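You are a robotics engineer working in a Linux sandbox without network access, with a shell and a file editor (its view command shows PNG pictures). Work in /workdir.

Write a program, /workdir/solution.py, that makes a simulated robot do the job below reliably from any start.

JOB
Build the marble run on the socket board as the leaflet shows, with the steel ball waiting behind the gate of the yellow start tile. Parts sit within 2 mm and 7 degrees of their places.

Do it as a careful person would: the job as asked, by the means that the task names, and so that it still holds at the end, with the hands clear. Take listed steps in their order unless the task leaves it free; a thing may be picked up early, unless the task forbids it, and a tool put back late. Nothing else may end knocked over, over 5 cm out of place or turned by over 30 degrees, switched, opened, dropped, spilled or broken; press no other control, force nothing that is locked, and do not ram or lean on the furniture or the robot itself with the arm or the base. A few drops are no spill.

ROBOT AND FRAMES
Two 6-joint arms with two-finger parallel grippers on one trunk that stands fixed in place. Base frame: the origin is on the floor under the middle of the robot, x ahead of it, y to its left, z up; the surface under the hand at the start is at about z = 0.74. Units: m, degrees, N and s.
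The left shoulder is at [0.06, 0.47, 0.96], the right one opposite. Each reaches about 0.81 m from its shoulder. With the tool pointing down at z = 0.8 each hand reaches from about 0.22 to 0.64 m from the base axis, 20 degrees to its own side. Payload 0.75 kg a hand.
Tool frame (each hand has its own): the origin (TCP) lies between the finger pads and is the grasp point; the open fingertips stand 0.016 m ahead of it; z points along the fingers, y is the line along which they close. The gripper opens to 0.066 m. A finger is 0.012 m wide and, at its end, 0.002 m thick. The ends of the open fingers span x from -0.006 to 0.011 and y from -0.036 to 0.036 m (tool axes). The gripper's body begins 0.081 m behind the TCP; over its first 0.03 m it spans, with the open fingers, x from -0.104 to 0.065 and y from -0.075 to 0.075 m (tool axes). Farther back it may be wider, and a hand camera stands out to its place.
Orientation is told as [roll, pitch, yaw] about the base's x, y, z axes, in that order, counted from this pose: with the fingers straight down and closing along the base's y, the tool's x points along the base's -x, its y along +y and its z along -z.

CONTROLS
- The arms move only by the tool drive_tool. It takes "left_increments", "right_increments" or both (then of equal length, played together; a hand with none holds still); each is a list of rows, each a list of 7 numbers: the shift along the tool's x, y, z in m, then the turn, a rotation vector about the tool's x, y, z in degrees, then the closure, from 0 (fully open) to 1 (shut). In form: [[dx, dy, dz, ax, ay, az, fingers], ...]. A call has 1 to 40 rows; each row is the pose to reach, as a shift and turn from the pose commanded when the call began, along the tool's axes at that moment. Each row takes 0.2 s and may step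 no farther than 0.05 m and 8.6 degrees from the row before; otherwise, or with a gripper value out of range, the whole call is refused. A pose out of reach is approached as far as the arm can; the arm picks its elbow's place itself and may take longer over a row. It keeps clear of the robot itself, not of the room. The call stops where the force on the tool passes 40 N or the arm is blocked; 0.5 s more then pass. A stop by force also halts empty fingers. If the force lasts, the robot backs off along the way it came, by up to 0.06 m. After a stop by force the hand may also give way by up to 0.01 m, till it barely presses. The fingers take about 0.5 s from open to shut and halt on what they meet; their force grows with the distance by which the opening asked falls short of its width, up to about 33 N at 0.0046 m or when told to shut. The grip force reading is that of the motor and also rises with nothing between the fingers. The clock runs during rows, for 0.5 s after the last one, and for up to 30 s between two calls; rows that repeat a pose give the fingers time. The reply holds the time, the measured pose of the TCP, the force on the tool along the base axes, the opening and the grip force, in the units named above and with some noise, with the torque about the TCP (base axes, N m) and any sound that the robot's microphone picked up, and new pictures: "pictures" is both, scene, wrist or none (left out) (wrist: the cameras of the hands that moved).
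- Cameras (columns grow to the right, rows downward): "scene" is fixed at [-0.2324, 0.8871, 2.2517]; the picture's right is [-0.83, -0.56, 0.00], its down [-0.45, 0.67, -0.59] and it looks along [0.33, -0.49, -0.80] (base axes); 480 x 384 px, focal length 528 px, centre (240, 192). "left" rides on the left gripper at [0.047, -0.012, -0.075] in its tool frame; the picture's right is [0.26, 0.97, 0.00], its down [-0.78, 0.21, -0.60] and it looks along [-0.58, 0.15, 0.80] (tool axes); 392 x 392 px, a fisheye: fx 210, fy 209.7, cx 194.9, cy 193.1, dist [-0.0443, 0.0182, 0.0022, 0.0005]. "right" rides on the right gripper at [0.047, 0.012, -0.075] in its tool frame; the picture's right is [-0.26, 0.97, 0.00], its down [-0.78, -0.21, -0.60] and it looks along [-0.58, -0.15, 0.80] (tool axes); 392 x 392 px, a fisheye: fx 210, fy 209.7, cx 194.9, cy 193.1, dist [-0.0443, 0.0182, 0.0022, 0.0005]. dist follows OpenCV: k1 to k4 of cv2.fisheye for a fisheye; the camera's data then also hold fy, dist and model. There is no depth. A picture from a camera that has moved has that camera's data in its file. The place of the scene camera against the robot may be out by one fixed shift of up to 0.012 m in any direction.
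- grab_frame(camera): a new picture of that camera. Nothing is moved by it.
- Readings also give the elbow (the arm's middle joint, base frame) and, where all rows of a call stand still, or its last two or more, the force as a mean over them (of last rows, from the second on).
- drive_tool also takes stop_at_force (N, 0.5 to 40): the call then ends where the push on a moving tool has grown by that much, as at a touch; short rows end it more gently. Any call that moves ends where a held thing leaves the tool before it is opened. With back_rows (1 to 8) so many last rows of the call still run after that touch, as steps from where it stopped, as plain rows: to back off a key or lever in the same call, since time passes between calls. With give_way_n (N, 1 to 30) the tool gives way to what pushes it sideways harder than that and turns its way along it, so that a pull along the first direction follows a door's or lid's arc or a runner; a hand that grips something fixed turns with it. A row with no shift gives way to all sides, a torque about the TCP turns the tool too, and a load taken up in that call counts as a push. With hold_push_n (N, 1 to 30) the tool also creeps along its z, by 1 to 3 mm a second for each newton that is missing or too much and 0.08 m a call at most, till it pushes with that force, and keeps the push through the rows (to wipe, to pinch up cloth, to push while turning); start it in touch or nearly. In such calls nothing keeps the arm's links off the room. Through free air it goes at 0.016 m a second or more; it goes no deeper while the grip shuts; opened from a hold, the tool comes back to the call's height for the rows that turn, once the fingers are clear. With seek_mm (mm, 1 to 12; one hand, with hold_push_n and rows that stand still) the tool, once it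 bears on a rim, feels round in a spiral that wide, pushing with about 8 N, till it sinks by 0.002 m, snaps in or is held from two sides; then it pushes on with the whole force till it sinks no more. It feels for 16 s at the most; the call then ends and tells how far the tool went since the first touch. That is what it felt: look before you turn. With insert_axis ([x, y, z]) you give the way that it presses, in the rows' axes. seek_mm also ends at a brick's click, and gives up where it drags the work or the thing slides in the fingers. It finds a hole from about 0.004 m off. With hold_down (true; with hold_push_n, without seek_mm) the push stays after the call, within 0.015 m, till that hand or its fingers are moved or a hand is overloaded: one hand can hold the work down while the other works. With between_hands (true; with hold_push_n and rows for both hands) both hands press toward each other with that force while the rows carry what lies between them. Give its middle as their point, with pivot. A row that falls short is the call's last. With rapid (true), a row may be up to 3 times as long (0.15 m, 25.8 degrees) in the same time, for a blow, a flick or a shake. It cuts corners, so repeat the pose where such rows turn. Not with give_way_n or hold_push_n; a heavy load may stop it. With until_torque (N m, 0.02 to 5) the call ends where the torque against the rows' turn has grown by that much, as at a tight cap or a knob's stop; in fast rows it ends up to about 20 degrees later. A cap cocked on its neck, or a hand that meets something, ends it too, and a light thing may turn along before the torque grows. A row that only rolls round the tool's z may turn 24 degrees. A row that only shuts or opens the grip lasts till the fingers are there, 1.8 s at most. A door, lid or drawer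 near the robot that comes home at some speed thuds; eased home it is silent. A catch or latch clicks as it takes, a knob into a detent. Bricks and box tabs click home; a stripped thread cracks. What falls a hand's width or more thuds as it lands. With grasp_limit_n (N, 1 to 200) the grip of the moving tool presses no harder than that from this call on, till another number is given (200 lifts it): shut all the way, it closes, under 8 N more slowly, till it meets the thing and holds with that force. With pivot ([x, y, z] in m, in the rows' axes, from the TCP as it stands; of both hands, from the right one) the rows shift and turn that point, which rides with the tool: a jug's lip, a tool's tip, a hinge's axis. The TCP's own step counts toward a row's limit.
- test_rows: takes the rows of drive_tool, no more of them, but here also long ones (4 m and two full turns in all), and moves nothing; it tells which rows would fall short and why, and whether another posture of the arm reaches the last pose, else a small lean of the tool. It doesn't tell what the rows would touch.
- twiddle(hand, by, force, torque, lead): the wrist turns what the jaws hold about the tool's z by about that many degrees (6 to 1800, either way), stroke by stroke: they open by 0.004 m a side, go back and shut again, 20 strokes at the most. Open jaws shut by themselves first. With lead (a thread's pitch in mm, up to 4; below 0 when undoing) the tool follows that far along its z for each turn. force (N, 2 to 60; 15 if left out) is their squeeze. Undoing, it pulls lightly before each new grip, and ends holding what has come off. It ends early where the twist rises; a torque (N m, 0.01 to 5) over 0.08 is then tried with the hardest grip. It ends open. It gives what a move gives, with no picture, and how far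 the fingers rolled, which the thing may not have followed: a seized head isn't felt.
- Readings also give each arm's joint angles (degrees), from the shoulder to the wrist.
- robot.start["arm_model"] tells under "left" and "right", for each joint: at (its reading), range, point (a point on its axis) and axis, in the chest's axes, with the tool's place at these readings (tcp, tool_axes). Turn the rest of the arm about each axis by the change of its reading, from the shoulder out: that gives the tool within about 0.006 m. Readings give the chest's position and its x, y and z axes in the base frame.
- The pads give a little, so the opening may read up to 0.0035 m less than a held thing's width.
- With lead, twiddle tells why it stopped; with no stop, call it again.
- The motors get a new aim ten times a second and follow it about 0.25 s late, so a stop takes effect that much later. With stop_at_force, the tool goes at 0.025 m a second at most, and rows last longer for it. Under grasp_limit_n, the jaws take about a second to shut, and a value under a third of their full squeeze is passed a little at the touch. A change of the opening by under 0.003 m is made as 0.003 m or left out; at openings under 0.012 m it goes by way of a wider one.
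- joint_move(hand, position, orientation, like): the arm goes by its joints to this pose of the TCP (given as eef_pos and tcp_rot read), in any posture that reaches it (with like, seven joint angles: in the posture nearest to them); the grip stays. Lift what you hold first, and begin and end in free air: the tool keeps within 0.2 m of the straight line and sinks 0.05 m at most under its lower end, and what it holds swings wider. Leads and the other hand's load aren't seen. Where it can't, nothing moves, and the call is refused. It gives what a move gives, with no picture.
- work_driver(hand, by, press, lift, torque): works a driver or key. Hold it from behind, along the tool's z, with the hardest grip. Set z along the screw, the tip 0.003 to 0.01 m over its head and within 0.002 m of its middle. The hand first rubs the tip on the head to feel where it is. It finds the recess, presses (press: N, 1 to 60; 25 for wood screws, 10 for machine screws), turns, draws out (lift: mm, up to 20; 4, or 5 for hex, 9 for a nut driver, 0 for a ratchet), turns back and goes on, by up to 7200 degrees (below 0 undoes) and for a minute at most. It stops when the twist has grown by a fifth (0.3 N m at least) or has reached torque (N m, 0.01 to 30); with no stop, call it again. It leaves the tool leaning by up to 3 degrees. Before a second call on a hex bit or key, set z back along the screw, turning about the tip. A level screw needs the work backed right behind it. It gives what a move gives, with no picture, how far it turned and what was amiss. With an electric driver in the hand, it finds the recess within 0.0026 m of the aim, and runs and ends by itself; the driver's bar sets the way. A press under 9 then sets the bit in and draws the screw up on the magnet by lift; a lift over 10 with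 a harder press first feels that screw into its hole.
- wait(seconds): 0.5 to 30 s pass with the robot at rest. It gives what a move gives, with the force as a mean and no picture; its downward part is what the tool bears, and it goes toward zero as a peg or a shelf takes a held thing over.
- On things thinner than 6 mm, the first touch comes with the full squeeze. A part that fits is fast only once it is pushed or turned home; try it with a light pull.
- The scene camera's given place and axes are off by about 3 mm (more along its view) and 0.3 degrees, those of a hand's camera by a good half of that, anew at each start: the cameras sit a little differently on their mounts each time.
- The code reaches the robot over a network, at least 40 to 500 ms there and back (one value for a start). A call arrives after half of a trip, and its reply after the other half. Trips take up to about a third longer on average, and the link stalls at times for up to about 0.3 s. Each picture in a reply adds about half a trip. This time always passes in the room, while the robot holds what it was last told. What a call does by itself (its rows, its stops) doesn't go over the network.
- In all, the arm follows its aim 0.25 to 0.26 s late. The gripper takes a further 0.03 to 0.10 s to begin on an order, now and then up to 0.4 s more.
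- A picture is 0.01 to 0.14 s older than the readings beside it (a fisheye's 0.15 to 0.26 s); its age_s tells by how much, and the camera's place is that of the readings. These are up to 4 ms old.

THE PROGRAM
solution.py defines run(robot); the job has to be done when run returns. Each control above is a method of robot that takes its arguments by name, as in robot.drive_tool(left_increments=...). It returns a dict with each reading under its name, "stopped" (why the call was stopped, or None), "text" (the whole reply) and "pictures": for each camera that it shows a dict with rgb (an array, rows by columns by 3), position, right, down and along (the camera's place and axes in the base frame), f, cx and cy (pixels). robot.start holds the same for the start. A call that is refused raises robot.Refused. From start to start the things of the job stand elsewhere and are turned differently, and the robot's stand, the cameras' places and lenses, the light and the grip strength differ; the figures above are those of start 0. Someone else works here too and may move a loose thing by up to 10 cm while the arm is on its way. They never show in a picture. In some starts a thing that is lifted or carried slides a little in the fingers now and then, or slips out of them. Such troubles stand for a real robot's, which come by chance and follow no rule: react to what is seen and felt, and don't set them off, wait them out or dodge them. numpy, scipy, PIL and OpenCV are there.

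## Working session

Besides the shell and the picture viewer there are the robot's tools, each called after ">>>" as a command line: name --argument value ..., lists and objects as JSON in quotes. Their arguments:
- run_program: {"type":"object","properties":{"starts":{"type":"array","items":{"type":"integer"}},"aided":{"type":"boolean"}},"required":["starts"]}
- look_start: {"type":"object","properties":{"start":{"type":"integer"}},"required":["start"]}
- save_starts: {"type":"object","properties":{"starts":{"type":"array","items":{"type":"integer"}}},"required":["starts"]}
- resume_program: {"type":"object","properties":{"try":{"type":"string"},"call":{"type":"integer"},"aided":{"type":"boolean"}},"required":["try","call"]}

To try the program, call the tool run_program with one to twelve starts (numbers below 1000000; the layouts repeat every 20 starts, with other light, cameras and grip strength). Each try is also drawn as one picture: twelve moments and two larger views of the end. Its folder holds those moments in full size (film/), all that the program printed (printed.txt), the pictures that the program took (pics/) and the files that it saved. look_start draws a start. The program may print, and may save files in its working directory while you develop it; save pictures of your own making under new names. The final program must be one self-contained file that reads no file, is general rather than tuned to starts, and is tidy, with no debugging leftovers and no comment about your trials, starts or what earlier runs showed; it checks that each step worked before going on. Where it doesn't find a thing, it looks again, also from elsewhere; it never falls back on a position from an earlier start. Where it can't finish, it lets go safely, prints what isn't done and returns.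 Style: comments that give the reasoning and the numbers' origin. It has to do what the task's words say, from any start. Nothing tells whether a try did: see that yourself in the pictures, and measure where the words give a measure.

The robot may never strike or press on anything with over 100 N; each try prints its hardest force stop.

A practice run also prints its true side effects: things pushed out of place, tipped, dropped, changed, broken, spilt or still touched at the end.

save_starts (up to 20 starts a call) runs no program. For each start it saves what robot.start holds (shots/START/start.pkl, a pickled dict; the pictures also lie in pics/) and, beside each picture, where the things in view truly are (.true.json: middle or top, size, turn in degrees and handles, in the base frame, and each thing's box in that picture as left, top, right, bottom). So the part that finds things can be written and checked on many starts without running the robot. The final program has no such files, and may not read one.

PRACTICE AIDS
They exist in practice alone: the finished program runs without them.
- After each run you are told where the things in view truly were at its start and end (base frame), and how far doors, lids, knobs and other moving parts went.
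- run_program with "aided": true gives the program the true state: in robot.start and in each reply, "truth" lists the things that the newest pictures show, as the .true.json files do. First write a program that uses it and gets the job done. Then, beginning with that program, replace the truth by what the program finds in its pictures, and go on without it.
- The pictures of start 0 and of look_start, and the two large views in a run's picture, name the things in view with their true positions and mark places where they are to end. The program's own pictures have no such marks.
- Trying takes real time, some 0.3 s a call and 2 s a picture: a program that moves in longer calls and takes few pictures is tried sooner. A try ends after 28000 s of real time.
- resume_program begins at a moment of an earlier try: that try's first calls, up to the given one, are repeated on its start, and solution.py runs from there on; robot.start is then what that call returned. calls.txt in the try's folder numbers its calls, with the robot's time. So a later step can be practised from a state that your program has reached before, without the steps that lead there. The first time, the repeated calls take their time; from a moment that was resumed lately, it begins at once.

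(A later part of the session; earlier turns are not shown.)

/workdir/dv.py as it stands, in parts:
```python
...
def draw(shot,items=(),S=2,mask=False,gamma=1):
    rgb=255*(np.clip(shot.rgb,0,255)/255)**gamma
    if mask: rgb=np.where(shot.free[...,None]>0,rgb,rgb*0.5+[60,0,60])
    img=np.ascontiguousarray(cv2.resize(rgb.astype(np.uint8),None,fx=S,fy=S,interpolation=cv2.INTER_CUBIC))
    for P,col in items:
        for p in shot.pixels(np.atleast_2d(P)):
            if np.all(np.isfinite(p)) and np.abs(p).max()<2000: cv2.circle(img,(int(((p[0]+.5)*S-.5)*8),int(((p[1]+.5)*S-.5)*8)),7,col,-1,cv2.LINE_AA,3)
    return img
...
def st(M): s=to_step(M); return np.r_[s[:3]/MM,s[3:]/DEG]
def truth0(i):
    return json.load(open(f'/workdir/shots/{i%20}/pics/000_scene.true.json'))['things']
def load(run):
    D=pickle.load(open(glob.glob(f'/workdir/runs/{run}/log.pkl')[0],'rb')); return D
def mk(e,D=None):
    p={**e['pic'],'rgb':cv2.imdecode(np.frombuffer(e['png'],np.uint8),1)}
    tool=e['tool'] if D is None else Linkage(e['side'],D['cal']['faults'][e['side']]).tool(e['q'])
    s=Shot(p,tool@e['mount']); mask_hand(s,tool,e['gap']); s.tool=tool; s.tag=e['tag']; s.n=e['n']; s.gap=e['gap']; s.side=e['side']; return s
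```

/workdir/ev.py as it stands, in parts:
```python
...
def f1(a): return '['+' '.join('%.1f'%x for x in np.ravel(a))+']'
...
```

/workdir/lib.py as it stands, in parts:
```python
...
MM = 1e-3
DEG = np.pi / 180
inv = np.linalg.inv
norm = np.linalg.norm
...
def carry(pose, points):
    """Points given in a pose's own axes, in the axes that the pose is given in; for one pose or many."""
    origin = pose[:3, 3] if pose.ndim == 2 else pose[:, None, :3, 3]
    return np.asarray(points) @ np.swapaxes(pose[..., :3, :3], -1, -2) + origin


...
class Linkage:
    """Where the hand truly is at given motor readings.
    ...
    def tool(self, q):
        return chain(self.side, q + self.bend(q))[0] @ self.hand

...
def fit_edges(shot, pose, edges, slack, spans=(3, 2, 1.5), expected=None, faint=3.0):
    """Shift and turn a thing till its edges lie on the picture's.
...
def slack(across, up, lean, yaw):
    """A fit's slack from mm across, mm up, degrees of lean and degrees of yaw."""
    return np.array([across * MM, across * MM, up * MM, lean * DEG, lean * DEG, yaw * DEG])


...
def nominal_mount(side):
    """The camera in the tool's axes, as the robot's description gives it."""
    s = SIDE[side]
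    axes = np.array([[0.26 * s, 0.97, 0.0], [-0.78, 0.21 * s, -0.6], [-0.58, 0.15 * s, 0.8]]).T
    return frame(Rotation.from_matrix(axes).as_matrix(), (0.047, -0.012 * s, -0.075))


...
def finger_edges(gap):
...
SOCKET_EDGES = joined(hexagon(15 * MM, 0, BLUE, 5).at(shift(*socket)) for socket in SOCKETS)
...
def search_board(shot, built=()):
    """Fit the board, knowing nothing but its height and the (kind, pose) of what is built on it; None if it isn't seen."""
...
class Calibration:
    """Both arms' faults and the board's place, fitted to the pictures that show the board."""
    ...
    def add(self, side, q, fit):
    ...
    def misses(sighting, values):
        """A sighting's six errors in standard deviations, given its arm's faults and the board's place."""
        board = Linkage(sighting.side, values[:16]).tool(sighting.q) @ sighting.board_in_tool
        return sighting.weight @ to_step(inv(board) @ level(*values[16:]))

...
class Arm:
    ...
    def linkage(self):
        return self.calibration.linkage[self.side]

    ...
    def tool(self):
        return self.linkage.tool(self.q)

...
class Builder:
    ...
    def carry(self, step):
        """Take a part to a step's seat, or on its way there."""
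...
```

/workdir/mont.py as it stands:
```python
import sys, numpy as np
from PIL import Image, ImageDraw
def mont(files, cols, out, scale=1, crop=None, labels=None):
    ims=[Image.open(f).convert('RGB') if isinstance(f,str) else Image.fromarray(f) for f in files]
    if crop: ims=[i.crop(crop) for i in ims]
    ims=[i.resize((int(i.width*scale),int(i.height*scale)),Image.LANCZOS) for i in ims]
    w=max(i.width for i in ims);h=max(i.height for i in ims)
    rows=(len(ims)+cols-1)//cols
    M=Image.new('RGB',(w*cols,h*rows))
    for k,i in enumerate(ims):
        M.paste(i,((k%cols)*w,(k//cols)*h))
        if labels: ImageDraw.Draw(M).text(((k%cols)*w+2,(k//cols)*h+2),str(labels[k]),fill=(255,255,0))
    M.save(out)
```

```bash
cd /workdir && cat src/50_arm.py src/55_site.py src/60_plan.py
```

```text
# --------------------------------------------------------------------------
# Moving an arm
# --------------------------------------------------------------------------

def resting(side, q):
    """The command at which the joints rest at q; they sag in proportion to their load."""
    return q - np.array([0, 0.18, 0.075, 0.6, 0.6, 0]) * DEG * weight_torques(side, q)


def stiction(side, q):
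    """How far beyond that a command must lead for a joint to move (command less reading, going both ways)."""
    return np.array([0.18, 0.38 + 0.095 * weight_torques(side, q)[1], 0.47, 0.33, 0.28, 0.35]) * DEG


def bearing(side, position):
    offset = np.asarray(position)[:2] - shoulder(side)[:2]
    return np.arctan2(offset[1], offset[0])


class Arm:
    """One arm, moved in true poses and with its joints' friction allowed for."""

    def __init__(self, robot, side, calibration):
        self.robot, self.side, self.calibration = robot, side, calibration
        self.mount = nominal_mount(side)
        self.closure = 0.0
        self.picture = robot.start["pictures"].get(side)
        self.read(robot.start)
        self.command = read_pose(side, robot.start)   # rows count from it

    @property
    def linkage(self):
        return self.calibration.linkage[self.side]

    @property
    def tool(self):
        return self.linkage.tool(self.q)

    def read(self, reply):
        self.q = read_joints(self.side, reply)
        self.gap = reply[self.side + "_finger_gap"]

    def can_reach(self, pose, spare=0.0):
        return joint_room(self.linkage.solve(pose)).min() >= spare

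    def strain(self, poses):
        """A cost for each of many poses that grows toward the joints' limits; infinite close to them."""
        usual = self.linkage.bend(np.array([0, 45, 70, 0, 50, 0]) * DEG)
        room = joint_room(joints_for(self.side, poses) - usual)
        return np.where(room.min(1) > 3 * DEG, 2 * (ramp(room, 15 * DEG, 0) ** 2).sum(1), np.inf)

    def swing(self, q):
        """Go by joint_move, which also sets the command anew; only for free air."""
        self.command = chain(self.side, resting(self.side, q))[0]
        angles = Rotation.from_matrix((self.command @ DOWN)[:3, :3]).as_euler("xyz", degrees=True)
        try:
            self.read(self.robot.joint_move(hand=self.side, position=self.command[:3, 3].tolist(),
                                            orientation=angles.tolist()))
        except self.robot.Refused as refusal:
            raise Trouble(f"the {self.side} arm refused a move: {refusal}") from refusal

    def play(self, commands):
        """Send joint commands, one a row; steps that are too long for a row are split."""
        poses, last = [], self.command
        for q in commands:
            pose = chain(self.side, q)[0]
            step = to_step(inv(last) @ pose)
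            parts = 1 + int(max(norm(step[:3]) / 0.049, norm(step[3:]) / (8.5 * DEG)))
            poses += [between(last, pose, (k + 1) / parts) for k in range(parts)]
            last = pose
        for first in range(0, len(poses), 40):
            batch = poses[first:first + 40]
            steps = [to_step(inv(self.command) @ pose) for pose in batch]
            rows = [np.r_[step[:3], step[3:] / DEG, self.closure].tolist() for step in steps]
            reply = self.robot.drive_tool(**{self.side + "_increments": rows})
            self.read(reply)
            self.command = batch[-1]
            if reply["stopped"] or "out of reach" in reply["text"]:
                self.swing(self.q)
                raise Trouble(f"the {self.side} arm was stopped: {reply['stopped'] or 'out of reach'}")

    def follow(self, path):
        """Go through joint readings, one a row, each joint's command leading it by its friction."""
        commands, lead, last = [], np.zeros(6), self.q
        for q in path:
            lead = np.clip(lead + (q - last) / (0.15 * DEG), -1, 1)
            commands.append(resting(self.side, q) + lead * stiction(self.side, q))
            last = q
        self.play(commands + [commands[-1], resting(self.side, last)])

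    def straight(self, start, end, speed):
        step = to_step(inv(start) @ end)
        rows = 1 + int(max(norm(step[:3]) / (0.2 * speed), norm(step[3:]) / (7 * DEG)))
        return [self.linkage.solve(between(start, end, (k + 1) / rows)) for k in range(rows)]

    def move(self, *poses, speed=0.15):
        """Go in straight lines through true poses."""
        self.follow([q for a, b in zip((self.tool,) + poses, poses) for q in self.straight(a, b, speed)])

    def sweep(self, start, end, speed=0.2):
        """The way between two poses by the joints, at a height that changes evenly."""
        q0, q1 = self.linkage.solve(start), self.linkage.solve(end)
        rows = 1 + int(max(norm((end - start)[:3, 3]) / (0.2 * speed), np.abs(q1 - q0).max() / (7 * DEG)))
        path = []
        for share in np.arange(1, rows + 1) / rows:
            q = q0 + share * (q1 - q0)
            pose = self.linkage.tool(q)
            pose[2, 3] = start[2, 3] + share * (end[2, 3] - start[2, 3])
            lifted = self.linkage.solve(pose)
            path.append(lifted if joint_room(lifted).min() > -3 * DEG else q)
        return path

    def lever(self, point):
        """How a point that rides with the tool shifts and turns with each joint."""
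        _, points, axes = chain(self.side, self.q + self.linkage.bend(self.q))
        return np.r_[np.cross(axes, point - points).T, axes.T]

    def line_up(self, held, goal, within, tries=12):
        """Bring what rides on the tool (held) to where lowering the shoulder alone takes it to the goal.

        The joints move in jerks of about 0.2 degrees.  That is 2 mm from the shoulder
        but 0.6 mm from the wrist, so the wrist is nudged till a jerk lands well.
        """
        for _ in range(tries):
            now = self.tool @ held
            lever = self.lever(now[:3, 3])
            miss = np.r_[(goal - now)[:3, 3], to_step(goal @ inv(now))[3:]]
            miss -= lever[:, 1] * miss[2] / lever[2, 1]
            if np.all(np.array([norm(miss[:2]), norm(miss[3:5]), abs(miss[5])]) < within):
                return True
            others = lever[:, [0, 2, 3, 4, 5]] - np.outer(lever[:, 1], lever[2, [0, 2, 3, 4, 5]]) / lever[2, 1]
            weights = 1 / np.array([within[0], within[0], 1, within[1], within[1], within[2]])
            best = np.inf, None
            for used in itertools.product((0, 1), repeat=5):
                rows = others * weights[:, None] * used
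                step = np.linalg.lstsq(rows, miss * weights, rcond=1e-6)[0]
                scatter = rows * np.array([0.08, 0.2, 0.12, 0.18, 0.16]) * DEG
                left = norm(rows @ step - miss * weights) ** 2 + 0.5 * norm(scatter) ** 2
                if any(used) and left < best[0]:
                    best = left, np.insert(step, 1, 0.0)
            step, stick = best[1], stiction(self.side, self.q)
            far = np.abs(step) > 0.3 * DEG
            rest = resting(self.side, self.q + np.where(far, step, 0))
            push = np.where(far, stick, np.maximum(np.abs(step) / 0.22, 1.3 * stick)) * np.sign(np.round(step, 6))
            self.play([rest + push] * (2 if far.any() else 1) + [rest])
        return False

    def lower(self, depth, speed=0.02):
        """Lower the hand by the shoulder alone, so that the other joints stay as they were lined up."""
        angle = -depth / self.lever(self.tool[:3, 3])[2, 1]
        rows = 1 + int(abs(depth) / (0.2 * speed))
        self.follow([self.q + np.eye(6)[1] * angle * (k + 1) / rows for k in range(rows)])

    def set_gap(self, gap):
        """Open or shut the fingers while the arm rests."""
        self.closure = float(np.clip(1 - gap / FULL_GAP, 0, 1))
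        self.play([resting(self.side, self.q)] * 2)

    def shot(self):
        """The latest picture, with the camera's pose as now calibrated."""
        shot = Shot(self.picture, self.tool @ self.mount)
        mask_hand(shot, self.tool, self.gap)
        return shot

    def look(self):
        self.picture = self.robot.grab_frame(camera=self.side)["pictures"][self.side]
        return self.shot()


# --------------------------------------------------------------------------
# The run as the leaflet shows it, and what is known to stand where
# --------------------------------------------------------------------------

TRAY_Z = TABLE_Z + 4 * MM

# The corners of the board in the ball's order: risers, tile, and the tile's turn that points its pockets along the run.
TOWERS = ((4, START, 60), (3, BEND, 180), (1, BEND, 120), (0, CATCH, -60))


class Step:
    """One part of the run: its kind, and the earlier steps that it rests on."""

    def __init__(self, name, kind, rests_on=(), nominal=None):
        self.name, self.kind, self.rests_on, self.nominal = name, kind, rests_on, nominal
        self.pose = None   # in the board's axes, once it has been seen in its place
        self.tries = 0     # parts that have been brought to its seat

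    def seat(self):
        """Where it belongs, in the board's axes, going by how the parts under it came to lie."""
        under = [step.pose for step in self.rests_on]
        if self.kind is BALL:
            return under[0] @ shift(-8.5 * MM, 0, 15.5 * MM)
        if isinstance(self.kind, Rail):
            # The rods' ends lie on the pockets' floors, 4.6 mm up and 26.7 mm from each tile's middle.
            ends = []
            for step, other in zip(self.rests_on, under[::-1]):
                pockets = [carry(step.pose @ turn("z", port * DEG), (26.7 * MM, 0, 4.6 * MM)) for port in step.kind.ports]
                ends.append(min(pockets, key=lambda pocket: norm(pocket - other[:3, 3])))
            x, y, z = ends[1] - ends[0]
            return level(*np.mean(ends, 0), np.arctan2(y, x)) @ turn("y", -np.arctan2(z, np.hypot(x, y)))
        if not under:
            return self.nominal
        # Each socket has some play; aiming halfway back to the true line keeps a tower from drifting.
        return between(self.nominal, shift(z=STOREY) @ RISER.turned_like(under[0], self.nominal), 0.5)


def leaflet_steps(board):
    """Risers, tiles, rails, ball; within each the far ones first, so that the hand need not reach over them."""
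    def remoteness(step):
        spot = carry(board, np.mean([s.nominal[:3, 3] for s in step.rests_on], 0) if step.nominal is None
                     else step.nominal[:3, 3])
        return -round(min(norm((spot - shoulder(side))[:2]) for side in SIDE), 3)

    risers, tiles = [], []
    for number, (corner, (count, kind, yaw)) in enumerate(zip(CORNERS, TOWERS), 1):
        under = ()
        for storey in range(count):
            risers.append(Step(f"riser {storey + 1} of tower {number}", RISER, under, level(*corner[:2], storey * STOREY)))
            under = (risers[-1],)
        tiles.append(Step(f"the {kind.name} of tower {number}", kind, under, level(*corner[:2], count * STOREY, yaw * DEG)))
    rails = [Step(f"the rail from tower {k + 1} to {k + 2}", kind, tiles[k:k + 2])
             for k, kind in enumerate((SHORT_RAIL, LONG_RAIL, SHORT_RAIL))]
    ball = Step("the ball behind the gate", BALL, tiles[:1])
    return [step for group in (risers, tiles, rails) for step in sorted(group, key=remoteness)] + [ball]


class Part:
    """A part that is not built in."""

    def __init__(self, kind, pose):
        self.kind, self.pose = kind, pose
        self.held = self.taken_at = None   # in the fingers: its pose in the tool's axes, and where the tool took it


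class Site:
    """The board, the run on it so far, and the loose parts."""

    def __init__(self, board):
        self.board = board
        self.steps = leaflet_steps(board)
        self.loose = []

    def built(self):
        return [step for step in self.steps if step.pose is not None]

    def next_step(self):
        return next((step for step in self.steps if step.pose is None), None)

    def carried_by(self, step):
        return [other for other in self.built() if step in other.rests_on]

    def solids(self, but=None):
        """Everything but the board, less one part or step."""
        things = [(part.kind, part.pose) for part in self.loose if part is not but]
        things += [(step.kind, self.board @ step.pose) for step in self.built() if step is not but]
        return [solid for kind, pose in things for solid in kind.solids(pose)]

    def is_clear(self, points, beside, above, but=None, floor=TABLE_Z, leaflet=True):
        """For each set of points (sets, points, 3): whether all keep their distance from everything."""
        sockets = carry(self.board, SOCKETS)
        x, y, z = np.moveaxis(points, -1, 0)
        z = z - above
        # The leaflet is about as wide as 0.5 m, stands 4 cm or more behind the board and leans back by 17 degrees.
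        wall = sockets[:, 0].max() + BOARD_MARGIN + 0.04 + 0.3 * (z - TABLE_Z) if leaflet else np.inf
        clear = (z > floor) & ((x < wall) | (np.abs(y - self.board[1, 3]) > 0.26))
        for middle, radius, _, high in [Solid(p[:2], BOARD_MARGIN, TABLE_Z, p[2]) for p in sockets] + self.solids(but):
            clear &= (z > high) | ((x - middle[0]) ** 2 + (y - middle[1]) ** 2 > (radius + beside) ** 2)
        return clear.all(1)

    def hand_is_clear(self, tools, gap, but=None, floor=TABLE_Z):
        """The fingertips may just touch what they stand over; the farther from them, the more room is kept."""
        points = hand_points(gap)
        room = ramp(PINCH[2, 3] - points[:, 2], 0, 60 * MM)
        return self.is_clear(carry(tools, points), (3 + 7 * room) * MM, (-0.7 + 9 * room) * MM, but, floor)

    def track_board(self, shot, near=(0, 0, 0)):
        """Fit the board and its towers' tops to a picture, truest at a point of the board's axes.

        This follows the board as it gets nudged, and takes out what the calibration has left.
        """
        tops = [step for step in self.built() if isinstance(step.kind, Disc)
                and not any(isinstance(other.kind, Disc) for other in self.carried_by(step))]
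        anchor = shift(*near)
        edges = joined([SOCKET_EDGES] + [step.kind.edges(eye_of(shot, self.board @ step.pose)).at(step.pose) for step in tops])
        edges = edges.at(inv(anchor))
        guess = self.board @ anchor
        fit = fit_edges(shot.behind(self.solids()), level(*guess[:3, 3], yaw_of(guess)),
                        edges[norm(edges.points, axis=1) < 0.17], slack(3, 0.7, 0.15, 0.7), (6, 4, 3, 2, 1.5))
        if fit.shown >= 20:
            if not fit.holds(0.55):
                raise Trouble("the board is not where it was")
            self.board = fit.pose @ inv(anchor)
        return fit

    def track_seat(self, shot, step):
        """A step's seat as a picture shows it; the play in a tower's sockets lets its tile turn by some degrees at a touch."""
        self.track_board(shot, step.seat()[:3, 3])
        for tile in step.rests_on:
            if isinstance(tile.kind, Tile):
                fit = locate(shot.behind(self.solids(but=tile)), tile.kind, self.board @ tile.pose,
                             slack(0.15, 0.1, 0.1, 0.3), slack(1, 0.1, 0.1, 2.5))
                if fit.holds(0.85, 40):
                    moved = inv(self.board @ tile.pose) @ fit.pose
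                    tile.pose = tile.pose @ level(*moved[:2, 3], 0, yaw_of(moved))
        return self.board @ step.seat()

    def is_over_board(self, pose):
        return norm(carry(self.board, SOCKETS)[:, :2] - pose[:2, 3], axis=1).min() < BOARD_MARGIN

    def scan(self, shot, kinds):
        """Add the loose parts of these kinds that a picture from high up shows."""
        for kind in kinds:
            if self.missing(kind) > 0:
                for guess in itertools.islice(spot(shot.behind(self.solids()), kind, TABLE_Z + kind.laid_out), 15):
                    pose = self.identify(shot, kind, guess) if self.missing(kind) > 0 else None
                    if pose is not None:
                        self.loose.append(Part(kind, pose))

    def identify(self, shot, kind, guess):
        """The pose of a part that isn't known yet, near a guess; None if there is no such part."""
        on_board = shot.along_sight(guess, BOARD_Z - PEG / 2 + kind.stands)
        if self.is_over_board(on_board):
            guess = on_board
        if any(norm(guess[:2, 3] - solid.middle) < solid.radius + 9 * MM for solid in self.solids()):
            return None
        yaw = 60 if isinstance(kind, Disc) else 2
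        whole = len(kind.edges(eye_of(shot, guess)).points)
        for loose in slack(3, 3, 1.5, yaw), slack(4, 6, 10, yaw):
            fit = locate(shot.behind(self.solids()), kind, guess, loose)
            # On the tray, half of the long rail is much like a short one, and a rail's plate like the ball.
            distinct = stands_out(shot, kind, fit.pose) > kind.distinct - (0.2 if guess is on_board else 0)
            if distinct and fit.holds(kind.sure, (kind.sure - 0.1) * whole):
                # Taken to lie too high, it costs a second look; too low, the hand would run into it.
                return shot.along_sight(fit.pose, max(fit.pose[2, 3], guess[2, 3] - 2 * MM))
        return None

    def missing(self, kind):
        """How many more parts of a kind the run needs than are known."""
        needed = sum(step.kind is kind and step.pose is None for step in self.steps)
        return needed - sum(part.kind is kind for part in self.loose)


# --------------------------------------------------------------------------
# Choosing a part, an arm and a grip
# --------------------------------------------------------------------------

HOVER = 22 * MM      # the hand looks from this far over where it grips
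RELAY_COST = 5.0     # as bad as holding a part with the tool tilted by 40 degrees, twice

# One carry: goal is where the part is to lie, and final tells its seat from a place in between.
Leg = namedtuple("Leg", "cost part arm grip goal final")


class Planner:
    """Neither arm reaches everything, so a part may have to be put down for the other arm, or for another grip."""

    def __init__(self, site, arms):
        self.site, self.arms = site, arms

    def costs(self, arm, kind, pose, but=None):
        """The cost of each of a kind's grips on a part at this pose."""
        tools = pose @ kind.grips
        cost = np.maximum(arm.strain(tools), arm.strain(shift(z=HOVER) @ tools)) + kind.awkwardness / 2
        able = np.isfinite(cost)
        if able.any():
            # A rail on the table is so low that the fingertips have to feel for the table.
            floor = min(pose[2, 3] - kind.stands, TRAY_Z) - 1.5 * MM
            cost[able] += np.where(self.site.hand_is_clear(tools[able], kind.opening, but, floor), 0, np.inf)
        return cost

    def view(self, kind, pose, tried=()):
        """An arm and a pose of its tool from which a part is seen well: over one of its grips, and unlike those tried."""
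        raised = shift(z=HOVER) @ pose
        options = []
        for arm in self.arms:
            tools, costs = raised @ kind.grips, self.costs(arm, kind, raised)
            for view in tried:
                costs = costs + 20 * ramp(angle_between(view, tools), 30 * DEG, 0)
            options.append((costs.min(), arm, tools[np.argmin(costs)]))
        cost, arm, tool = min(options, key=lambda option: option[0])
        if not np.isfinite(cost):
            raise Trouble(f"no arm can look at the {kind.name}")
        return arm, tool

    def relay_places(self, kind, but):
        """Free places on the table in front of the board; for the ball, which would roll away there, free sockets."""
        site = self.site
        if kind is BALL:
            spots = carry(site.board, SOCKETS - (0, 0, PEG))
        else:
            toward_robot = -np.sign(site.board[0, 1])
            spots = carry(site.board, [(x, toward_robot * (ROW + BOARD_MARGIN + 0.055), -BOARD_HEIGHT)
                                       for x in (-0.08, 0, 0.08)])
        size = kind.size * MM + 15 * MM
        for x, y, z in spots:
            if all(norm((x, y) - solid.middle) > solid.radius + size for solid in site.solids(but)):
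                for yaw in np.arange(0, 360, 30) * DEG:
                    place = level(x, y, z + kind.stands, yaw)
                    if kind is BALL or site.is_clear(carry(place, kind.hull)[None], 5 * MM, -1 * MM, but)[0]:
                        yield place

    def best_leg(self, parts, seat):
        """The cheapest first carry that brings one of the parts toward a seat."""
        kind = parts[0].kind
        but = parts[0] if len(parts) == 1 else None
        goals, extras = zip(*[(seat @ way, extra) for way, extra in kind.seatings()])
        at_goal = {arm: np.array([self.costs(arm, kind, shift(z=kind.drop) @ goal, but) + extra
                                  for goal, extra in zip(goals, extras)]) for arm in self.arms}
        # A small cost for turning the hand keeps the choice from wavering between two looks.
        at_part = {(part, arm): self.costs(arm, kind, part.pose, part) + 0.3 * angle_between(arm.tool, part.pose @ kind.grips)
                   for part in parts for arm in self.arms}

        def legs(places, at_place, final, onward=0.0):
            for (part, arm), first in at_part.items():
                total = first + at_place[arm] + onward
                place, grip = np.unravel_index(np.argmin(total), total.shape)
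                yield Leg(total[place, grip], part, arm, kind.grips[grip], places[place], final)

        options = list(legs(goals, at_goal, True))
        places = list(self.relay_places(kind, but)) if min(leg.cost for leg in options) > RELAY_COST else []
        if places:
            lying = {arm: np.array([self.costs(arm, kind, place, but) for place in places]) for arm in self.arms}
            onward = np.min([(lying[arm] + at_goal[arm].min(0)).min(1) for arm in self.arms], 0)
            if kind is BALL:
                # It is let go a little over the socket, and how it is turned there doesn't matter.
                lying = {arm: np.array([self.costs(arm, kind, shift(z=PEG) @ place, but) for place in places])
                         for arm in self.arms}
            options += legs(places, lying, False, RELAY_COST + onward[:, None])
        best = min(options, key=lambda leg: leg.cost)
        if not np.isfinite(best.cost):
            raise Trouble(f"no arm can take the {kind.name} to its place")
        return best
```

```bash
cd /workdir && cat dev.py ev.py a1.py dv.py rb.py res.py t7.py; cat runs/015_start23/printed.txt | head -40
```

```text
# ---- development harness
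import pickle, time, traceback, base64, zlib
LOG=[]; SHOTS=[]; TAG=['','']; EV=[]; ROB=[None]; RESUME=[None]
np.set_printoptions(precision=1,suppress=True,linewidth=200)
def st(M): s=to_step(M); return np.r_[s[:3]/MM,s[3:]/DEG]
class Logged:
    def __init__(s,r): s.r=r; s.start=r.start; s.Refused=r.Refused; s.clock=0; s.n=0
    def __getattr__(s,name):
        def f(**k):
            o=getattr(s.r,name)(**k); s.n+=1; s.clock=o.get('clock',s.clock)
            LOG.append((s.n,name,tuple(TAG),k,{a:b for a,b in o.items() if a not in('pictures',) and (a!='text' or o.get('stopped'))}))
            return o
        return f
def ev(what,**k): EV.append(dict(what=what,n=ROB[0].n,clock=ROB[0].clock,step=TAG[0],phase=TAG[1],shot=len(SHOTS)-1,**k))
_look=Arm.look
def look(self):
    shot=_look(self); p=self.picture
    SHOTS.append(dict(n=self.robot.n,tag=tuple(TAG),side=self.side,q=self.q.copy(),gap=self.gap,tool=self.tool,mount=self.mount,
        pic={k:v for k,v in p.items() if k!='rgb'},png=cv2.imencode('.png',np.asarray(p['rgb']))[1].tobytes()))
    return shot
Arm.look=look
_locate=locate
def locate(shot,kind,guess,*a,**k):
    f=_locate(shot,kind,guess,*a,**k); ev('locate',kind=kind.name,guess=guess,args=a,kw=k,fit=tuple(f),blocks=[tuple(b) for b in shot.blocks]); return f
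def _wrap(cls,name,phase=False,rec=None):
    g=getattr(cls,name)
    def f(*a,**k):
        old=TAG[1]
        if phase: TAG[1]=name
        if name=='carry': TAG[0]=a[1].name; ev('state',**_full(a[0]))
        if name=='recover': TAG[0]='recover%d'%ROB[0].n
        n0=ROB[0].n
        try:
            r=g(*a,**k)
            if rec: ev(name,n0=n0,**rec(r,*a,**k))
            return r
        except Trouble as t:
            if not hasattr(t,'seen'): t.seen=1; ev('trouble',text=str(t))
            raise
        finally: TAG[1]=old
    setattr(cls,name,f)
def _state(s): return dict(board=s.board.copy(),built={x.name:x.pose for x in s.built()},loose=[(p.kind.name,p.pose.copy()) for p in s.loose])
def _full(b): return dict(_state(b.site),faults={s:l.faults for s,l in b.calibration.linkage.items()},place=b.calibration.place,
    mounts={a.side:a.mount for a in b.arms},closure={a.side:a.closure for a in b.arms},busy=[a.side for a in b.busy],tries={x.name:x.tries for x in b.site.steps})
_wrap(Builder,'carry')
for _n in ('calibrate','put_down','recover','insert','examine','free_hands','find_board','inspect'): _wrap(Builder,_n,True)
_wrap(Builder,'find',True)
_wrap(Site,'scan',True,lambda r,s,shot,kinds:_state(s))
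_wrap(Site,'track_seat',True,lambda r,s,shot,step:dict(seat=r))
_wrap(Builder,'approach',True,lambda r,*a:dict(cost=r.cost,side=r.arm.side,grip=r.grip,goal=r.goal,final=r.final,pose=r.part.pose))
_wrap(Builder,'pick',True,lambda r,b,leg:dict(held=leg.part.held,grip=leg.grip,gap=leg.arm.gap))
_wrap(Builder,'range_ball',False,lambda r,b,arm,shot,ball:dict(pose=ball.pose))
def _miss(r,b,arm,step):
    if r is None: return dict(ok=False,miss=np.full(6,np.nan),name=step.name)
    return dict(ok=step.pose is not None,name=step.name,miss=st(inv(step.kind.turned_like(b.site.board@step.seat(),r))@r))
_wrap(Builder,'check',True,_miss)
_wrap(Site,'track_board',rec=lambda r,s,shot,near=None,**k:dict(fit=tuple(r),near=near,**_state(s)))
_wrap(Arm,'line_up',rec=lambda r,arm,held,goal,*a,**k:dict(ok=r,miss=st(inv(goal)@arm.tool@held)))
_wrap(Arm,'lower',rec=lambda r,arm,d,**k:dict(depth=d,tool=arm.tool))
_wrap(Arm,'set_gap',rec=lambda r,arm,g:dict(asked=g,gap=arm.gap,tool=arm.tool))
_wrap(Builder,'finish',rec=lambda r,b:_state(b.site) if b.site else {})
_prepare=Builder.prepare
def prepare(b):
    if RESUME[0] is None: return _prepare(b)
    R=pickle.loads(zlib.decompress(base64.b64decode(RESUME[0]))); kinds={k.name:k for k in KINDS}; N=np.array
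    b.calibration.linkage={s:Linkage(s,N(f)) for s,f in R['faults'].items()}; b.calibration.place=N(R['place'])
    b.site=Site(b.calibration.board); b.site.board=N(R['board']); b.planner=Planner(b.site,b.arms)
    for x in b.site.steps:
        if x.name in R['built']: x.pose=N(R['built'][x.name])
        x.tries=R['tries'].get(x.name,int(x.name in R['built']))
    b.site.loose=[Part(kinds[n],N(p)) for n,p in R['loose']]; b.busy=[a for a in b.arms if a.side in R['busy']]
    ROB[0].n=R['n']
    for a in b.arms: a.mount=N(R['mounts'][a.side]); a.closure=R['closure'][a.side]; a.swing(a.q)
Builder.prepare=prepare
_run=run
def run(robot):
    ROB[0]=Logged(robot)
    try: _run(ROB[0])
    except Exception: traceback.print_exc()
    finally:
        pickle.dump(dict(log=LOG,shots=SHOTS,ev=EV),open('log.pkl','wb')); print('clock %.0f calls %d shots %d'%(ROB[0].clock,ROB[0].n,len(SHOTS)))
from dv import *
KN={k.name:k for k in (RISER,BEND,CATCH,START,SHORT_RAIL,LONG_RAIL,BALL)}
def f1(a): return '['+' '.join('%.1f'%x for x in np.ravel(a))+']'
def gdesc(e):
    g=e['pose']@e['grip']; z=g[:3,2]; return '%s%.0f'%(e['side'][0].upper(),np.degrees(np.arccos(-z[2])))
def lines(D,pat='',scan=False):
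    cur=None;out=[]
    for e in D['ev']:
        if pat and not any(p in e['step'] for p in pat.split('|')): continue
        if e['step']!=cur: cur=e['step']; out.append('\n== '+cur+' t=%.0f:'%e['clock'])
        w=e['what']
        if w=='locate':
            if e['phase']=='scan' and not scan: continue
            out.append('#%d %s %d/%d %s;'%(e['shot'],e['phase'][:4],e['fit'][2],e['fit'][3],f1(st(inv(e['guess'])@e['fit'][0]))))
        elif w=='approach': out.append('\n  LEG %s %s c%.1f n=%d;'%(gdesc(e),'final' if e['final'] else 'relay',e['cost'],e['n']))
        elif w=='pick': out.append('gap %.1f held%s\n  '%(e['gap']*1e3,f1(st(e['grip']@e['held']))))
        elif w=='track_board': out.append('B %d/%d;'%e['fit'][2:])
        elif w=='line_up': out.append('LU%d%s;'%(e['n']-e['n0'],'' if e['ok'] else '!'))
        elif w=='check': out.append('CHECK %s %s'%(e['ok'],f1(e['miss'])))
        elif w=='trouble': out.append('TROUBLE(n=%d) %s;'%(e['n'],e['text']))
    return ' '.join(out)
def brief(D):
    S={}
    for e in D['ev']:
        s=S.setdefault(e['step'],[]); w=e['what']
        if w=='approach': s.append(gdesc(e))
        elif w=='track_board' and e['phase']=='insert': s.append('.')
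        elif w=='check': s.append('' if e['ok'] else 'X'+f1(e['miss']))
        elif w=='trouble': s.append('T')
    return ' '.join(k.replace('riser ','r').replace(' of tower ','/').replace('the ','').replace('rail from tower ','rail').replace(' to ','').replace(' tile','').replace('white ','').replace('orange ','').replace('yellow ','').replace(' behind gate','')+':'+''.join(v) for k,v in S.items() if k)
def show(D,k,S=2,crop=None,gamma=1,over=True):
    s=mk(D['shots'][k]); items=[]; c=None
    for e in D['ev']:
        if e['shot']==k and e['what']=='locate' and e['phase']!='scan':
            kind=KN[e['kind']]; P=e['fit'][0]; E=kind.edges(eye_of(s,P)); pts=carry(P,E.points); c=s.pixels(P[:3,3][None])[0]
            items.append((pts[s.behind(e['blocks']).shows(pts)],(0,255,0)))
    im=draw(s,items if over else [],S,gamma=gamma)
    if crop:
        c=np.array([196,150]) if c is None else c; x,y=(np.clip(c,crop,392-crop)*S).astype(int); im=im[y-crop*S:y+crop*S,x-crop*S:x+crop*S]
    return np.ascontiguousarray(im)
if __name__=='__main__':
    if len(sys.argv)==2:
        for r in sorted(glob.glob(f'runs/{sys.argv[1]}*')): print(r[5:],brief(load(r[5:])))
    else: print(lines(load(sys.argv[1]),sys.argv[2]))
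from ev import *
D=load(sys.argv[1]); ks=[int(k) for k in sys.argv[2].split(',')]
S=int(sys.argv[3]) if len(sys.argv)>3 else 3; crop=int(sys.argv[4]) if len(sys.argv)>4 else 100; over=int(sys.argv[5]) if len(sys.argv)>5 else 1
ims=[]
for k in ks:
    im=show(D,k,S,crop or None,over=bool(over)); cv2.putText(im,str(k),(5,20),0,0.7,(255,0,0),2); ims.append(im)
mont(ims,int(sys.argv[6]) if len(sys.argv)>6 else 3,'v/a.png')
from lib import *
import pickle, json, glob, sys
from mont import mont
np.set_printoptions(precision=2,suppress=True,linewidth=200)
def draw(shot,items=(),S=2,mask=False,gamma=1):
    rgb=255*(np.clip(shot.rgb,0,255)/255)**gamma
    if mask: rgb=np.where(shot.free[...,None]>0,rgb,rgb*0.5+[60,0,60])
    img=np.ascontiguousarray(cv2.resize(rgb.astype(np.uint8),None,fx=S,fy=S,interpolation=cv2.INTER_CUBIC))
    for P,col in items:
        for p in shot.pixels(np.atleast_2d(P)):
            if np.all(np.isfinite(p)) and np.abs(p).max()<2000: cv2.circle(img,(int(((p[0]+.5)*S-.5)*8),int(((p[1]+.5)*S-.5)*8)),7,col,-1,cv2.LINE_AA,3)
    return img
def plan(shot,pose,reach,cell=0.15e-3,grid=0.005,gamma=1,gain=1):
    ticks=np.arange(-round(reach/cell),round(reach/cell)+1)*cell; x,y=np.meshgrid(ticks,-ticks)
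    img=shot.sample(shot.pixels(carry(pose,np.dstack([x,y,0*x]))),how=cv2.INTER_CUBIC)
    img=np.ascontiguousarray((255*np.clip(img*gain/255,0,1)**gamma).astype(np.uint8)); c=len(ticks)//2
    if grid:
        n=int(reach/grid)
        for i in range(-n,n+1):
            for j in range(-n,n+1): cv2.circle(img,(c+int(round(i*grid/cell)),c+int(round(j*grid/cell))),1,(255,0,0) if i==0 or j==0 else (255,0,255),-1)
    return img
def overlay(img,shot,pose,reach,P,col=(0,255,0)):
    d=np.atleast_2d(P)-shot.eye[:3,3]; I=inv(pose); e=carry(I,shot.eye[:3,3]); d=d@I[:3,:3].T; q=e-d*(e[2]/d[:,2:])
    c=img.shape[0]//2; cell=reach/c
    for p in q: cv2.circle(img,(int((c+p[0]/cell)*8),int((c-p[1]/cell)*8)),8,col,-1,cv2.LINE_AA,3)
    return img
def st(M): s=to_step(M); return np.r_[s[:3]/MM,s[3:]/DEG]
def truth0(i):
    return json.load(open(f'/workdir/shots/{i%20}/pics/000_scene.true.json'))['things']
def load(run):
    D=pickle.load(open(glob.glob(f'/workdir/runs/{run}/log.pkl')[0],'rb')); return D
def mk(e,D=None):
    p={**e['pic'],'rgb':cv2.imdecode(np.frombuffer(e['png'],np.uint8),1)}
    tool=e['tool'] if D is None else Linkage(e['side'],D['cal']['faults'][e['side']]).tool(e['q'])
    s=Shot(p,tool@e['mount']); mask_hand(s,tool,e['gap']); s.tool=tool; s.tag=e['tag']; s.n=e['n']; s.gap=e['gap']; s.side=e['side']; return s
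from ev import *
class FakeRobot:
    def __init__(s): s.start=pickle.load(open('shots/0/start.pkl','rb')); s.Refused=Exception
def rebuild(D,R):
    b=Builder(FakeRobot()); b.calibration.linkage={s:Linkage(s,f) for s,f in R['faults'].items()}; b.calibration.place=R['place']
    b.site=Site(b.calibration.board); b.site.board=R['board']; b.planner=Planner(b.site,b.arms)
    for x in b.site.steps: x.pose=R['built'].get(x.name)
    b.site.loose=[Part(KN[n],p) for n,p in R['loose']]
    for a in b.arms: a.mount=R['mounts'][a.side]
    return b
def states(D): return [e for e in D['ev'] if e['what']=='state']
# res.py RUN PATTERN [k]: write resume.py with the state at the k-th carry whose step matches
from ev import *
import base64, zlib
def plain(x):
    if isinstance(x,np.ndarray): return x.tolist()
    if isinstance(x,dict): return {k:plain(v) for k,v in x.items()}
    if isinstance(x,(list,tuple)): return [plain(v) for v in x]
    if isinstance(x,np.generic): return x.item()
    return x
D=load(sys.argv[1]); k=int(sys.argv[3]) if len(sys.argv)>3 else 0
S=[e for e in D['ev'] if e['what']=='state' and sys.argv[2] in e['step']]
if S: R=S[k]
else:
    R=dict([e for e in D['ev'] if e['what']=='build_in'][-1]); C=Calibration(); last=None; R['mounts']={}
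    for i,e in enumerate(D['shots']):
        if e['tag'][1]!='calibrate': continue
        side=e['side']; mount=R['mounts'][side]=[x['mount'] for x in D['shots'][i+1:] if x['side']==side][0]
        s=mk(e); s.eye=C.linkage[side].tool(e['q'])@mount
        f=search_board(s) if side!=last else fit_edges(s,C.board,SOCKET_EDGES,slack(10,10,3,3),(10,7,5,3,2,1.5)); last=side
        C.add(side,e['q'],f)
    R.update(faults={s:l.faults for s,l in C.linkage.items()},place=C.place,tries={},closure=dict(left=0,right=0),busy=[D['shots'][R['shot']]['side']],loose=[])
open('resume.py','w').write('RESUME[0]=%r\n'%base64.b64encode(zlib.compress(pickle.dumps(plain(R),2))).decode()); print('call',R['n'],R['step'])
from ev import *
import time
for r in ('010_start20','010_start25','010_start26'):
    D=load(r); C=Calibration(); t0=time.time(); last=None
    for k,e in enumerate(D['shots']):
        if e['tag'][1]!='calibrate': continue
        side=e['side']; mount=[x['mount'] for x in D['shots'][k+1:] if x['side']==side][0]
        s=mk(e); s.eye=C.linkage[side].tool(e['q'])@mount
        f=search_board(s) if side!=last else fit_edges(s,C.board,SOCKET_EDGES,slack(10,10,3,3),(10,7,5,3,2,1.5)); last=side
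        C.add(side,e['q'],f); print('%d/%d %.1f'%(f.matched,f.shown,C.worst_miss()),end='; ')
    print(time.time()-t0)
    # search with the run on the board
    st_=[e for e in D['ev'] if e['what']=='build_in'][-1]
    built=[(RISER if n.startswith('riser') else [k for nm,k in KN.items() if nm in n][0],p) for n,p in st_['built'].items()]
    ks=[k for k,e in enumerate(D['shots']) if e['tag'][1]=='survey' and e['n']>st_['n']]
    for k in ks[:16]:
        f=search_board(mk(D['shots'][k]),built)
        if f: print('  ',k,f.matched,f.shown,f1(st(inv(st_['board'])@f.pose)),end='')
    print()
Trouble: the board has moved between two pictures
Trouble: the board has moved between two pictures
Trouble: the board has moved between two pictures
Trouble: the board has moved between two pictures
Not done: nothing is built
clock 136 calls 84 shots 36
```

```bash
cd /workdir && export OMP_NUM_THREADS=1 OPENBLAS_NUM_THREADS=1 && cat > t7.py <<'E'
from ev import *
import time
for r in sys.argv[1:]:
    D=load(r); C=Calibration(); last=None; print(r)
    for k,e in enumerate(D['shots'][:16]):
        if e['tag'][1] not in('calibrate','find_board'): continue
        side=e['side']; mount=[x['mount'] for x in D['shots'][k+1:] if x['side']==side and x['tag'][1]!='find_board'][0]
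        s=mk(e); s.eye=C.linkage[side].tool(e['q'])@mount
        if e['tag'][1]=='find_board' and side==last: break
        if e['tag'][1]=='find_board' and side=='right' and last=='left': break
        f=search_board(s) if e['tag'][1]=='find_board' else fit_edges(s,C.board,SOCKET_EDGES,slack(10,10,3,3),(10,7,5,3,2,1.5)); last=side
        if f is None: print(k,'none'); last=None; continue
        d=st(inv(C.board)@f.pose) if C.place is not None else 0*np.zeros(6)
        C.add(side,e['q'],f); print(k,side,'%d/%d'%(f.matched,f.shown),f1(d),f1([norm(C.misses(s,np.r_[C.linkage[s.side].faults,C.place])) for s in C.sightings]), f1(e['q']/DEG))
    print(f1(C.place/[MM,MM,MM,DEG])); print({s:f1(l.faults/Linkage.SPREAD) for s,l in C.linkage.items()})
E
timeout 300 python3 t7.py 015_start23 015_start46; python3 -c "
from dv import *
for t in truth0(23):
    if 'board' in t['name']: print(t)"
```

```text
015_start23
0 right 363/363 [0.0 0.0 0.0 0.0 0.0 0.0] [0.1] [52.1 22.9 78.2 -15.0 61.0 42.9]
1 right 247/247 [5.5 -1.1 -1.5 -1.3 -0.4 -1.0] [7.7 7.9] [46.2 50.3 45.9 -3.7 69.2 24.1]
2 right 372/372 [-2.8 2.0 2.5 0.0 0.2 -0.1] [8.3 7.2 1.0] [42.4 57.2 46.2 2.6 77.8 -50.0]
3 right 93/93 [1.0 -0.0 -3.2 -0.9 -0.8 -0.0] [9.7 7.9 2.1 3.5] [44.3 58.3 45.2 3.1 75.5 89.9]
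4 right 288/288 [-2.7 -2.0 -1.0 -0.8 -0.2 -0.0] [11.8 9.6 2.3 2.1 6.2] [46.9 62.7 43.1 3.2 41.2 -0.0]
[564.8 100.4 771.2 -95.8]
{'left': '[0.0 0.0 0.0 0.0 0.0 0.0 0.0 0.0 0.0 0.0 0.0 0.0 0.0 0.0 0.0 0.0]', 'right': '[0.0 -0.4 1.0 -1.3 0.3 -0.7 -0.1 -0.5 3.0 0.0 0.0 0.4 -1.0 1.4 -0.5 -0.1]'}
015_start46
0 right 450/450 [0.0 0.0 0.0 0.0 0.0 0.0] [0.1] [51.9 22.7 78.2 -14.7 61.0 42.7]
1 right 346/346 [3.7 1.6 2.1 0.2 0.4 -0.3] [1.0 0.9] [47.9 50.7 45.6 -2.9 67.3 24.3]
2 right 414/414 [-0.1 0.7 -1.1 -0.0 0.1 -0.1] [1.0 1.1 0.7] [44.4 57.1 43.2 1.7 78.1 -45.6]
3 right 99/99 [1.1 0.4 0.7 -0.2 -0.2 -0.0] [1.6 1.3 0.9 0.9] [46.2 57.1 45.9 2.2 75.4 94.3]
4 right 310/310 [0.3 0.4 0.1 0.1 0.2 -0.0] [1.8 1.1 1.3 1.0 1.7] [49.1 58.7 48.5 1.9 38.2 3.7]
5 right 279/279 [-0.6 0.2 -0.7 0.0 0.2 0.0] [2.3 1.3 1.6 1.7 2.1 2.6] [42.0 60.1 44.3 8.7 53.9 31.3]
6 right 378/380 [1.1 -0.6 3.2 -0.2 -0.3 0.1] [2.3 1.6 2.0 1.4 2.8 2.9 2.5] [46.7 22.6 109.0 1.9 32.5 3.6]
7 left 438/440 [-0.2 -1.4 0.2 -1.1 -0.6 -1.0] [2.3 1.6 2.0 1.4 2.8 2.9 2.5 0.0] [-52.0 22.8 79.1 14.8 60.9 -42.4]
8 left 375/375 [4.3 -0.0 -0.4 0.0 -0.1 0.1] [2.1 1.6 1.9 1.5 2.6 2.8 2.6 1.7 2.1] [-37.1 31.4 81.3 7.9 53.4 -25.0]
9 left 403/403 [-1.9 -1.8 1.4 -0.1 -0.1 0.0] [2.0 1.6 1.8 1.7 2.6 2.8 2.8 2.9 3.6 1.9] [-31.5 40.3 77.1 0.9 62.6 51.7]
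10 left 206/206 [-0.2 -1.7 0.0 0.1 -0.2 0.1] [2.0 1.6 1.8 1.7 2.5 2.8 2.8 3.6 4.5 1.5 1.9] [-34.1 41.6 76.8 0.9 61.3 -88.5]
11 left 285/285 [-0.5 -0.3 0.6 0.2 0.0 0.0] [2.1 1.5 1.8 1.6 2.5 2.8 2.7 4.2 5.0 1.3 1.7 2.8] [-38.9 37.9 88.8 1.0 25.1 1.6]
12 left 280/280 [-0.8 -0.1 0.2 0.1 -0.0 0.0] [2.1 1.5 1.9 1.5 2.6 2.8 2.6 4.7 5.5 1.3 1.4 2.3 2.1] [-29.8 40.0 85.0 -9.3 35.3 -21.3]
13 left 196/196 [-1.5 -2.5 4.8 -0.6 0.5 -0.1] [2.1 1.5 1.9 1.5 2.6 2.8 2.6 5.4 5.2 1.2 1.5 2.3 1.9 2.4] [-28.5 8.2 132.8 0.9 24.6 1.4]
[494.9 91.8 760.0 98.7]
{'left': '[0.1 -0.5 -0.0 -0.5 0.2 -0.5 0.0 0.3 -1.3 0.5 -0.2 0.0 -0.0 0.0 -0.8 -0.0]', 'right': '[0.3 0.2 -0.6 -0.9 1.0 -2.0 -0.0 0.2 -0.1 -0.5 0.0 0.3 -2.6 1.0 -0.7 -0.2]'}
{'name': 'socket board', 'centre': [0.557, 0.11, 0.748], 'size': [0.371, 0.176, 0.016], 'yaw': -95.0, 'tilt': 0, 'foot_top_z': [0.74, 0.756], 'box': [173, 187, 248, 227]}
```

```bash
cd /workdir && export OMP_NUM_THREADS=1 OPENBLAS_NUM_THREADS=1 && cat > t12.py <<'E'
from ev import *
for r in sorted(glob.glob('runs/01[05]*')):
    D=load(r[5:]); seen=set()
    for e in D['shots']:
        key=(e['side'],e['mount'].tobytes())
        if key not in seen:
            seen.add(key); d=st(inv(nominal_mount(e['side']))@e['mount'])
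            if abs(d).max()>1e-6: print(r[5:],e['side'],'[%s]'%' '.join('%.2f'%x for x in d), 'f %.1f %.1f c %.1f %.1f'%(e['pic']['f'],e['pic']['fy'],e['pic']['cx'],e['pic']['cy']),e['pic']['dist'], e['gap'])
D=load('015_start23')
ims=[]
for k in range(5):
    e=D['shots'][k]; e=dict(e,mount=D['shots'][1]['mount']); s=mk(e)
    ims.append(draw(s,[(carry(s.tool,finger_edges(e['gap']).points),(0,255,0))],2 ))
mont(ims[:3],3,'v/a.png')
E
timeout 300 python3 t12.py; ls runs/015_start23 runs/015_start23/pics | head -20; cat runs/015_start23/calls.txt | head -20
```

```text
010_start20 right [0.68 -0.80 -3.30 0.09 -0.07 -0.29] f 210.0 209.7 c 194.9 193.1 [-0.04  0.02  0.    0.  ] 0.0661
010_start20 left [-0.45 -1.38 -0.81 0.09 0.06 -0.00] f 210.0 209.7 c 194.9 193.1 [-0.04  0.02  0.    0.  ] 0.0661
010_start25 right [0.31 0.28 -1.33 0.00 -0.01 -0.17] f 210.0 209.7 c 194.9 193.1 [-0.04  0.02  0.    0.  ] 0.066
010_start25 left [0.02 0.90 -1.17 0.08 0.12 0.05] f 210.0 209.7 c 194.9 193.1 [-0.04  0.02  0.    0.  ] 0.066
010_start26 right [1.72 0.47 0.34 0.09 -0.05 0.09] f 210.0 209.7 c 194.9 193.1 [-0.04  0.02  0.    0.  ] 0.066
010_start26 left [-2.50 -0.33 -2.33 0.11 0.14 0.18] f 210.0 209.7 c 194.9 193.1 [-0.04  0.02  0.    0.  ] 0.066
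015_start23 right [0.55 0.11 0.25 0.17 0.11 -0.13] f 210.0 209.7 c 194.9 193.1 [-0.04  0.02  0.    0.  ] 0.066
015_start23 right [0.58 0.12 0.26 0.19 0.10 -0.12] f 210.0 209.7 c 194.9 193.1 [-0.04  0.02  0.    0.  ] 0.066
015_start23 right [0.59 0.10 0.27 0.17 0.09 -0.12] f 210.0 209.7 c 194.9 193.1 [-0.04  0.02  0.    0.  ] 0.066
015_start23 left [-1.29 -0.34 -2.09 -0.01 0.15 0.22] f 210.0 209.7 c 194.9 193.1 [-0.04  0.02  0.    0.  ] 0.066
015_start23 right [0.58 0.11 0.26 0.18 0.10 -0.13] f 210.0 209.7 c 194.9 193.1 [-0.04  0.02  0.    0.  ] 0.066
015_start23 left [-1.28 -0.31 -2.08 0.02 0.15 0.22] f 210.0 209.7 c 194.9 193.1 [-0.04  0.02  0.    0.  ] 0.066
015_start46 right [0.75 0.57 1.14 0.01 -0.03 -0.05] f 210.0 209.7 c 194.9 193.1 [-0.04  0.02  0.    0.  ] 0.0659
015_start46 left [1.54 1.76 0.95 -0.05 0.29 0.22] f 210.0 209.7 c 194.9 193.1 [-0.04  0.02  0.    0.  ] 0.0659
015_start47 right [1.34 1.87 -1.02 0.12 -0.06 0.03] f 210.0 209.7 c 194.9 193.1 [-0.04  0.02  0.    0.  ] 0.0659
015_start47 left [-0.89 0.17 0.23 0.11 0.15 0.13] f 210.0 209.7 c 194.9 193.1 [-0.04  0.02  0.    0.  ] 0.0659
runs/015_start23:
calls.txt
film
film.png
log.pkl
pics
printed.txt
solution.py

runs/015_start23/pics:
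000_left.json
000_left.png
000_right.json
000_right.png
000_scene.json
000_scene.png
003_right.json
003_right.png
006_right.json
006_right.png
1 1.5 s joint_move
2 2.7 s joint_move
3 2.8 s grab_frame
4 5.8 s drive_tool
5 5.9 s grab_frame
6 9.1 s drive_tool
7 9.2 s grab_frame
8 14.2 s drive_tool
9 14.3 s grab_frame
10 18.1 s drive_tool
11 18.1 s grab_frame
12 20.0 s drive_tool
13 21.6 s joint_move
14 21.6 s grab_frame
15 24.5 s drive_tool
16 24.5 s grab_frame
17 27.8 s drive_tool
18 27.8 s grab_frame
19 33.1 s drive_tool
20 33.2 s grab_frame
```

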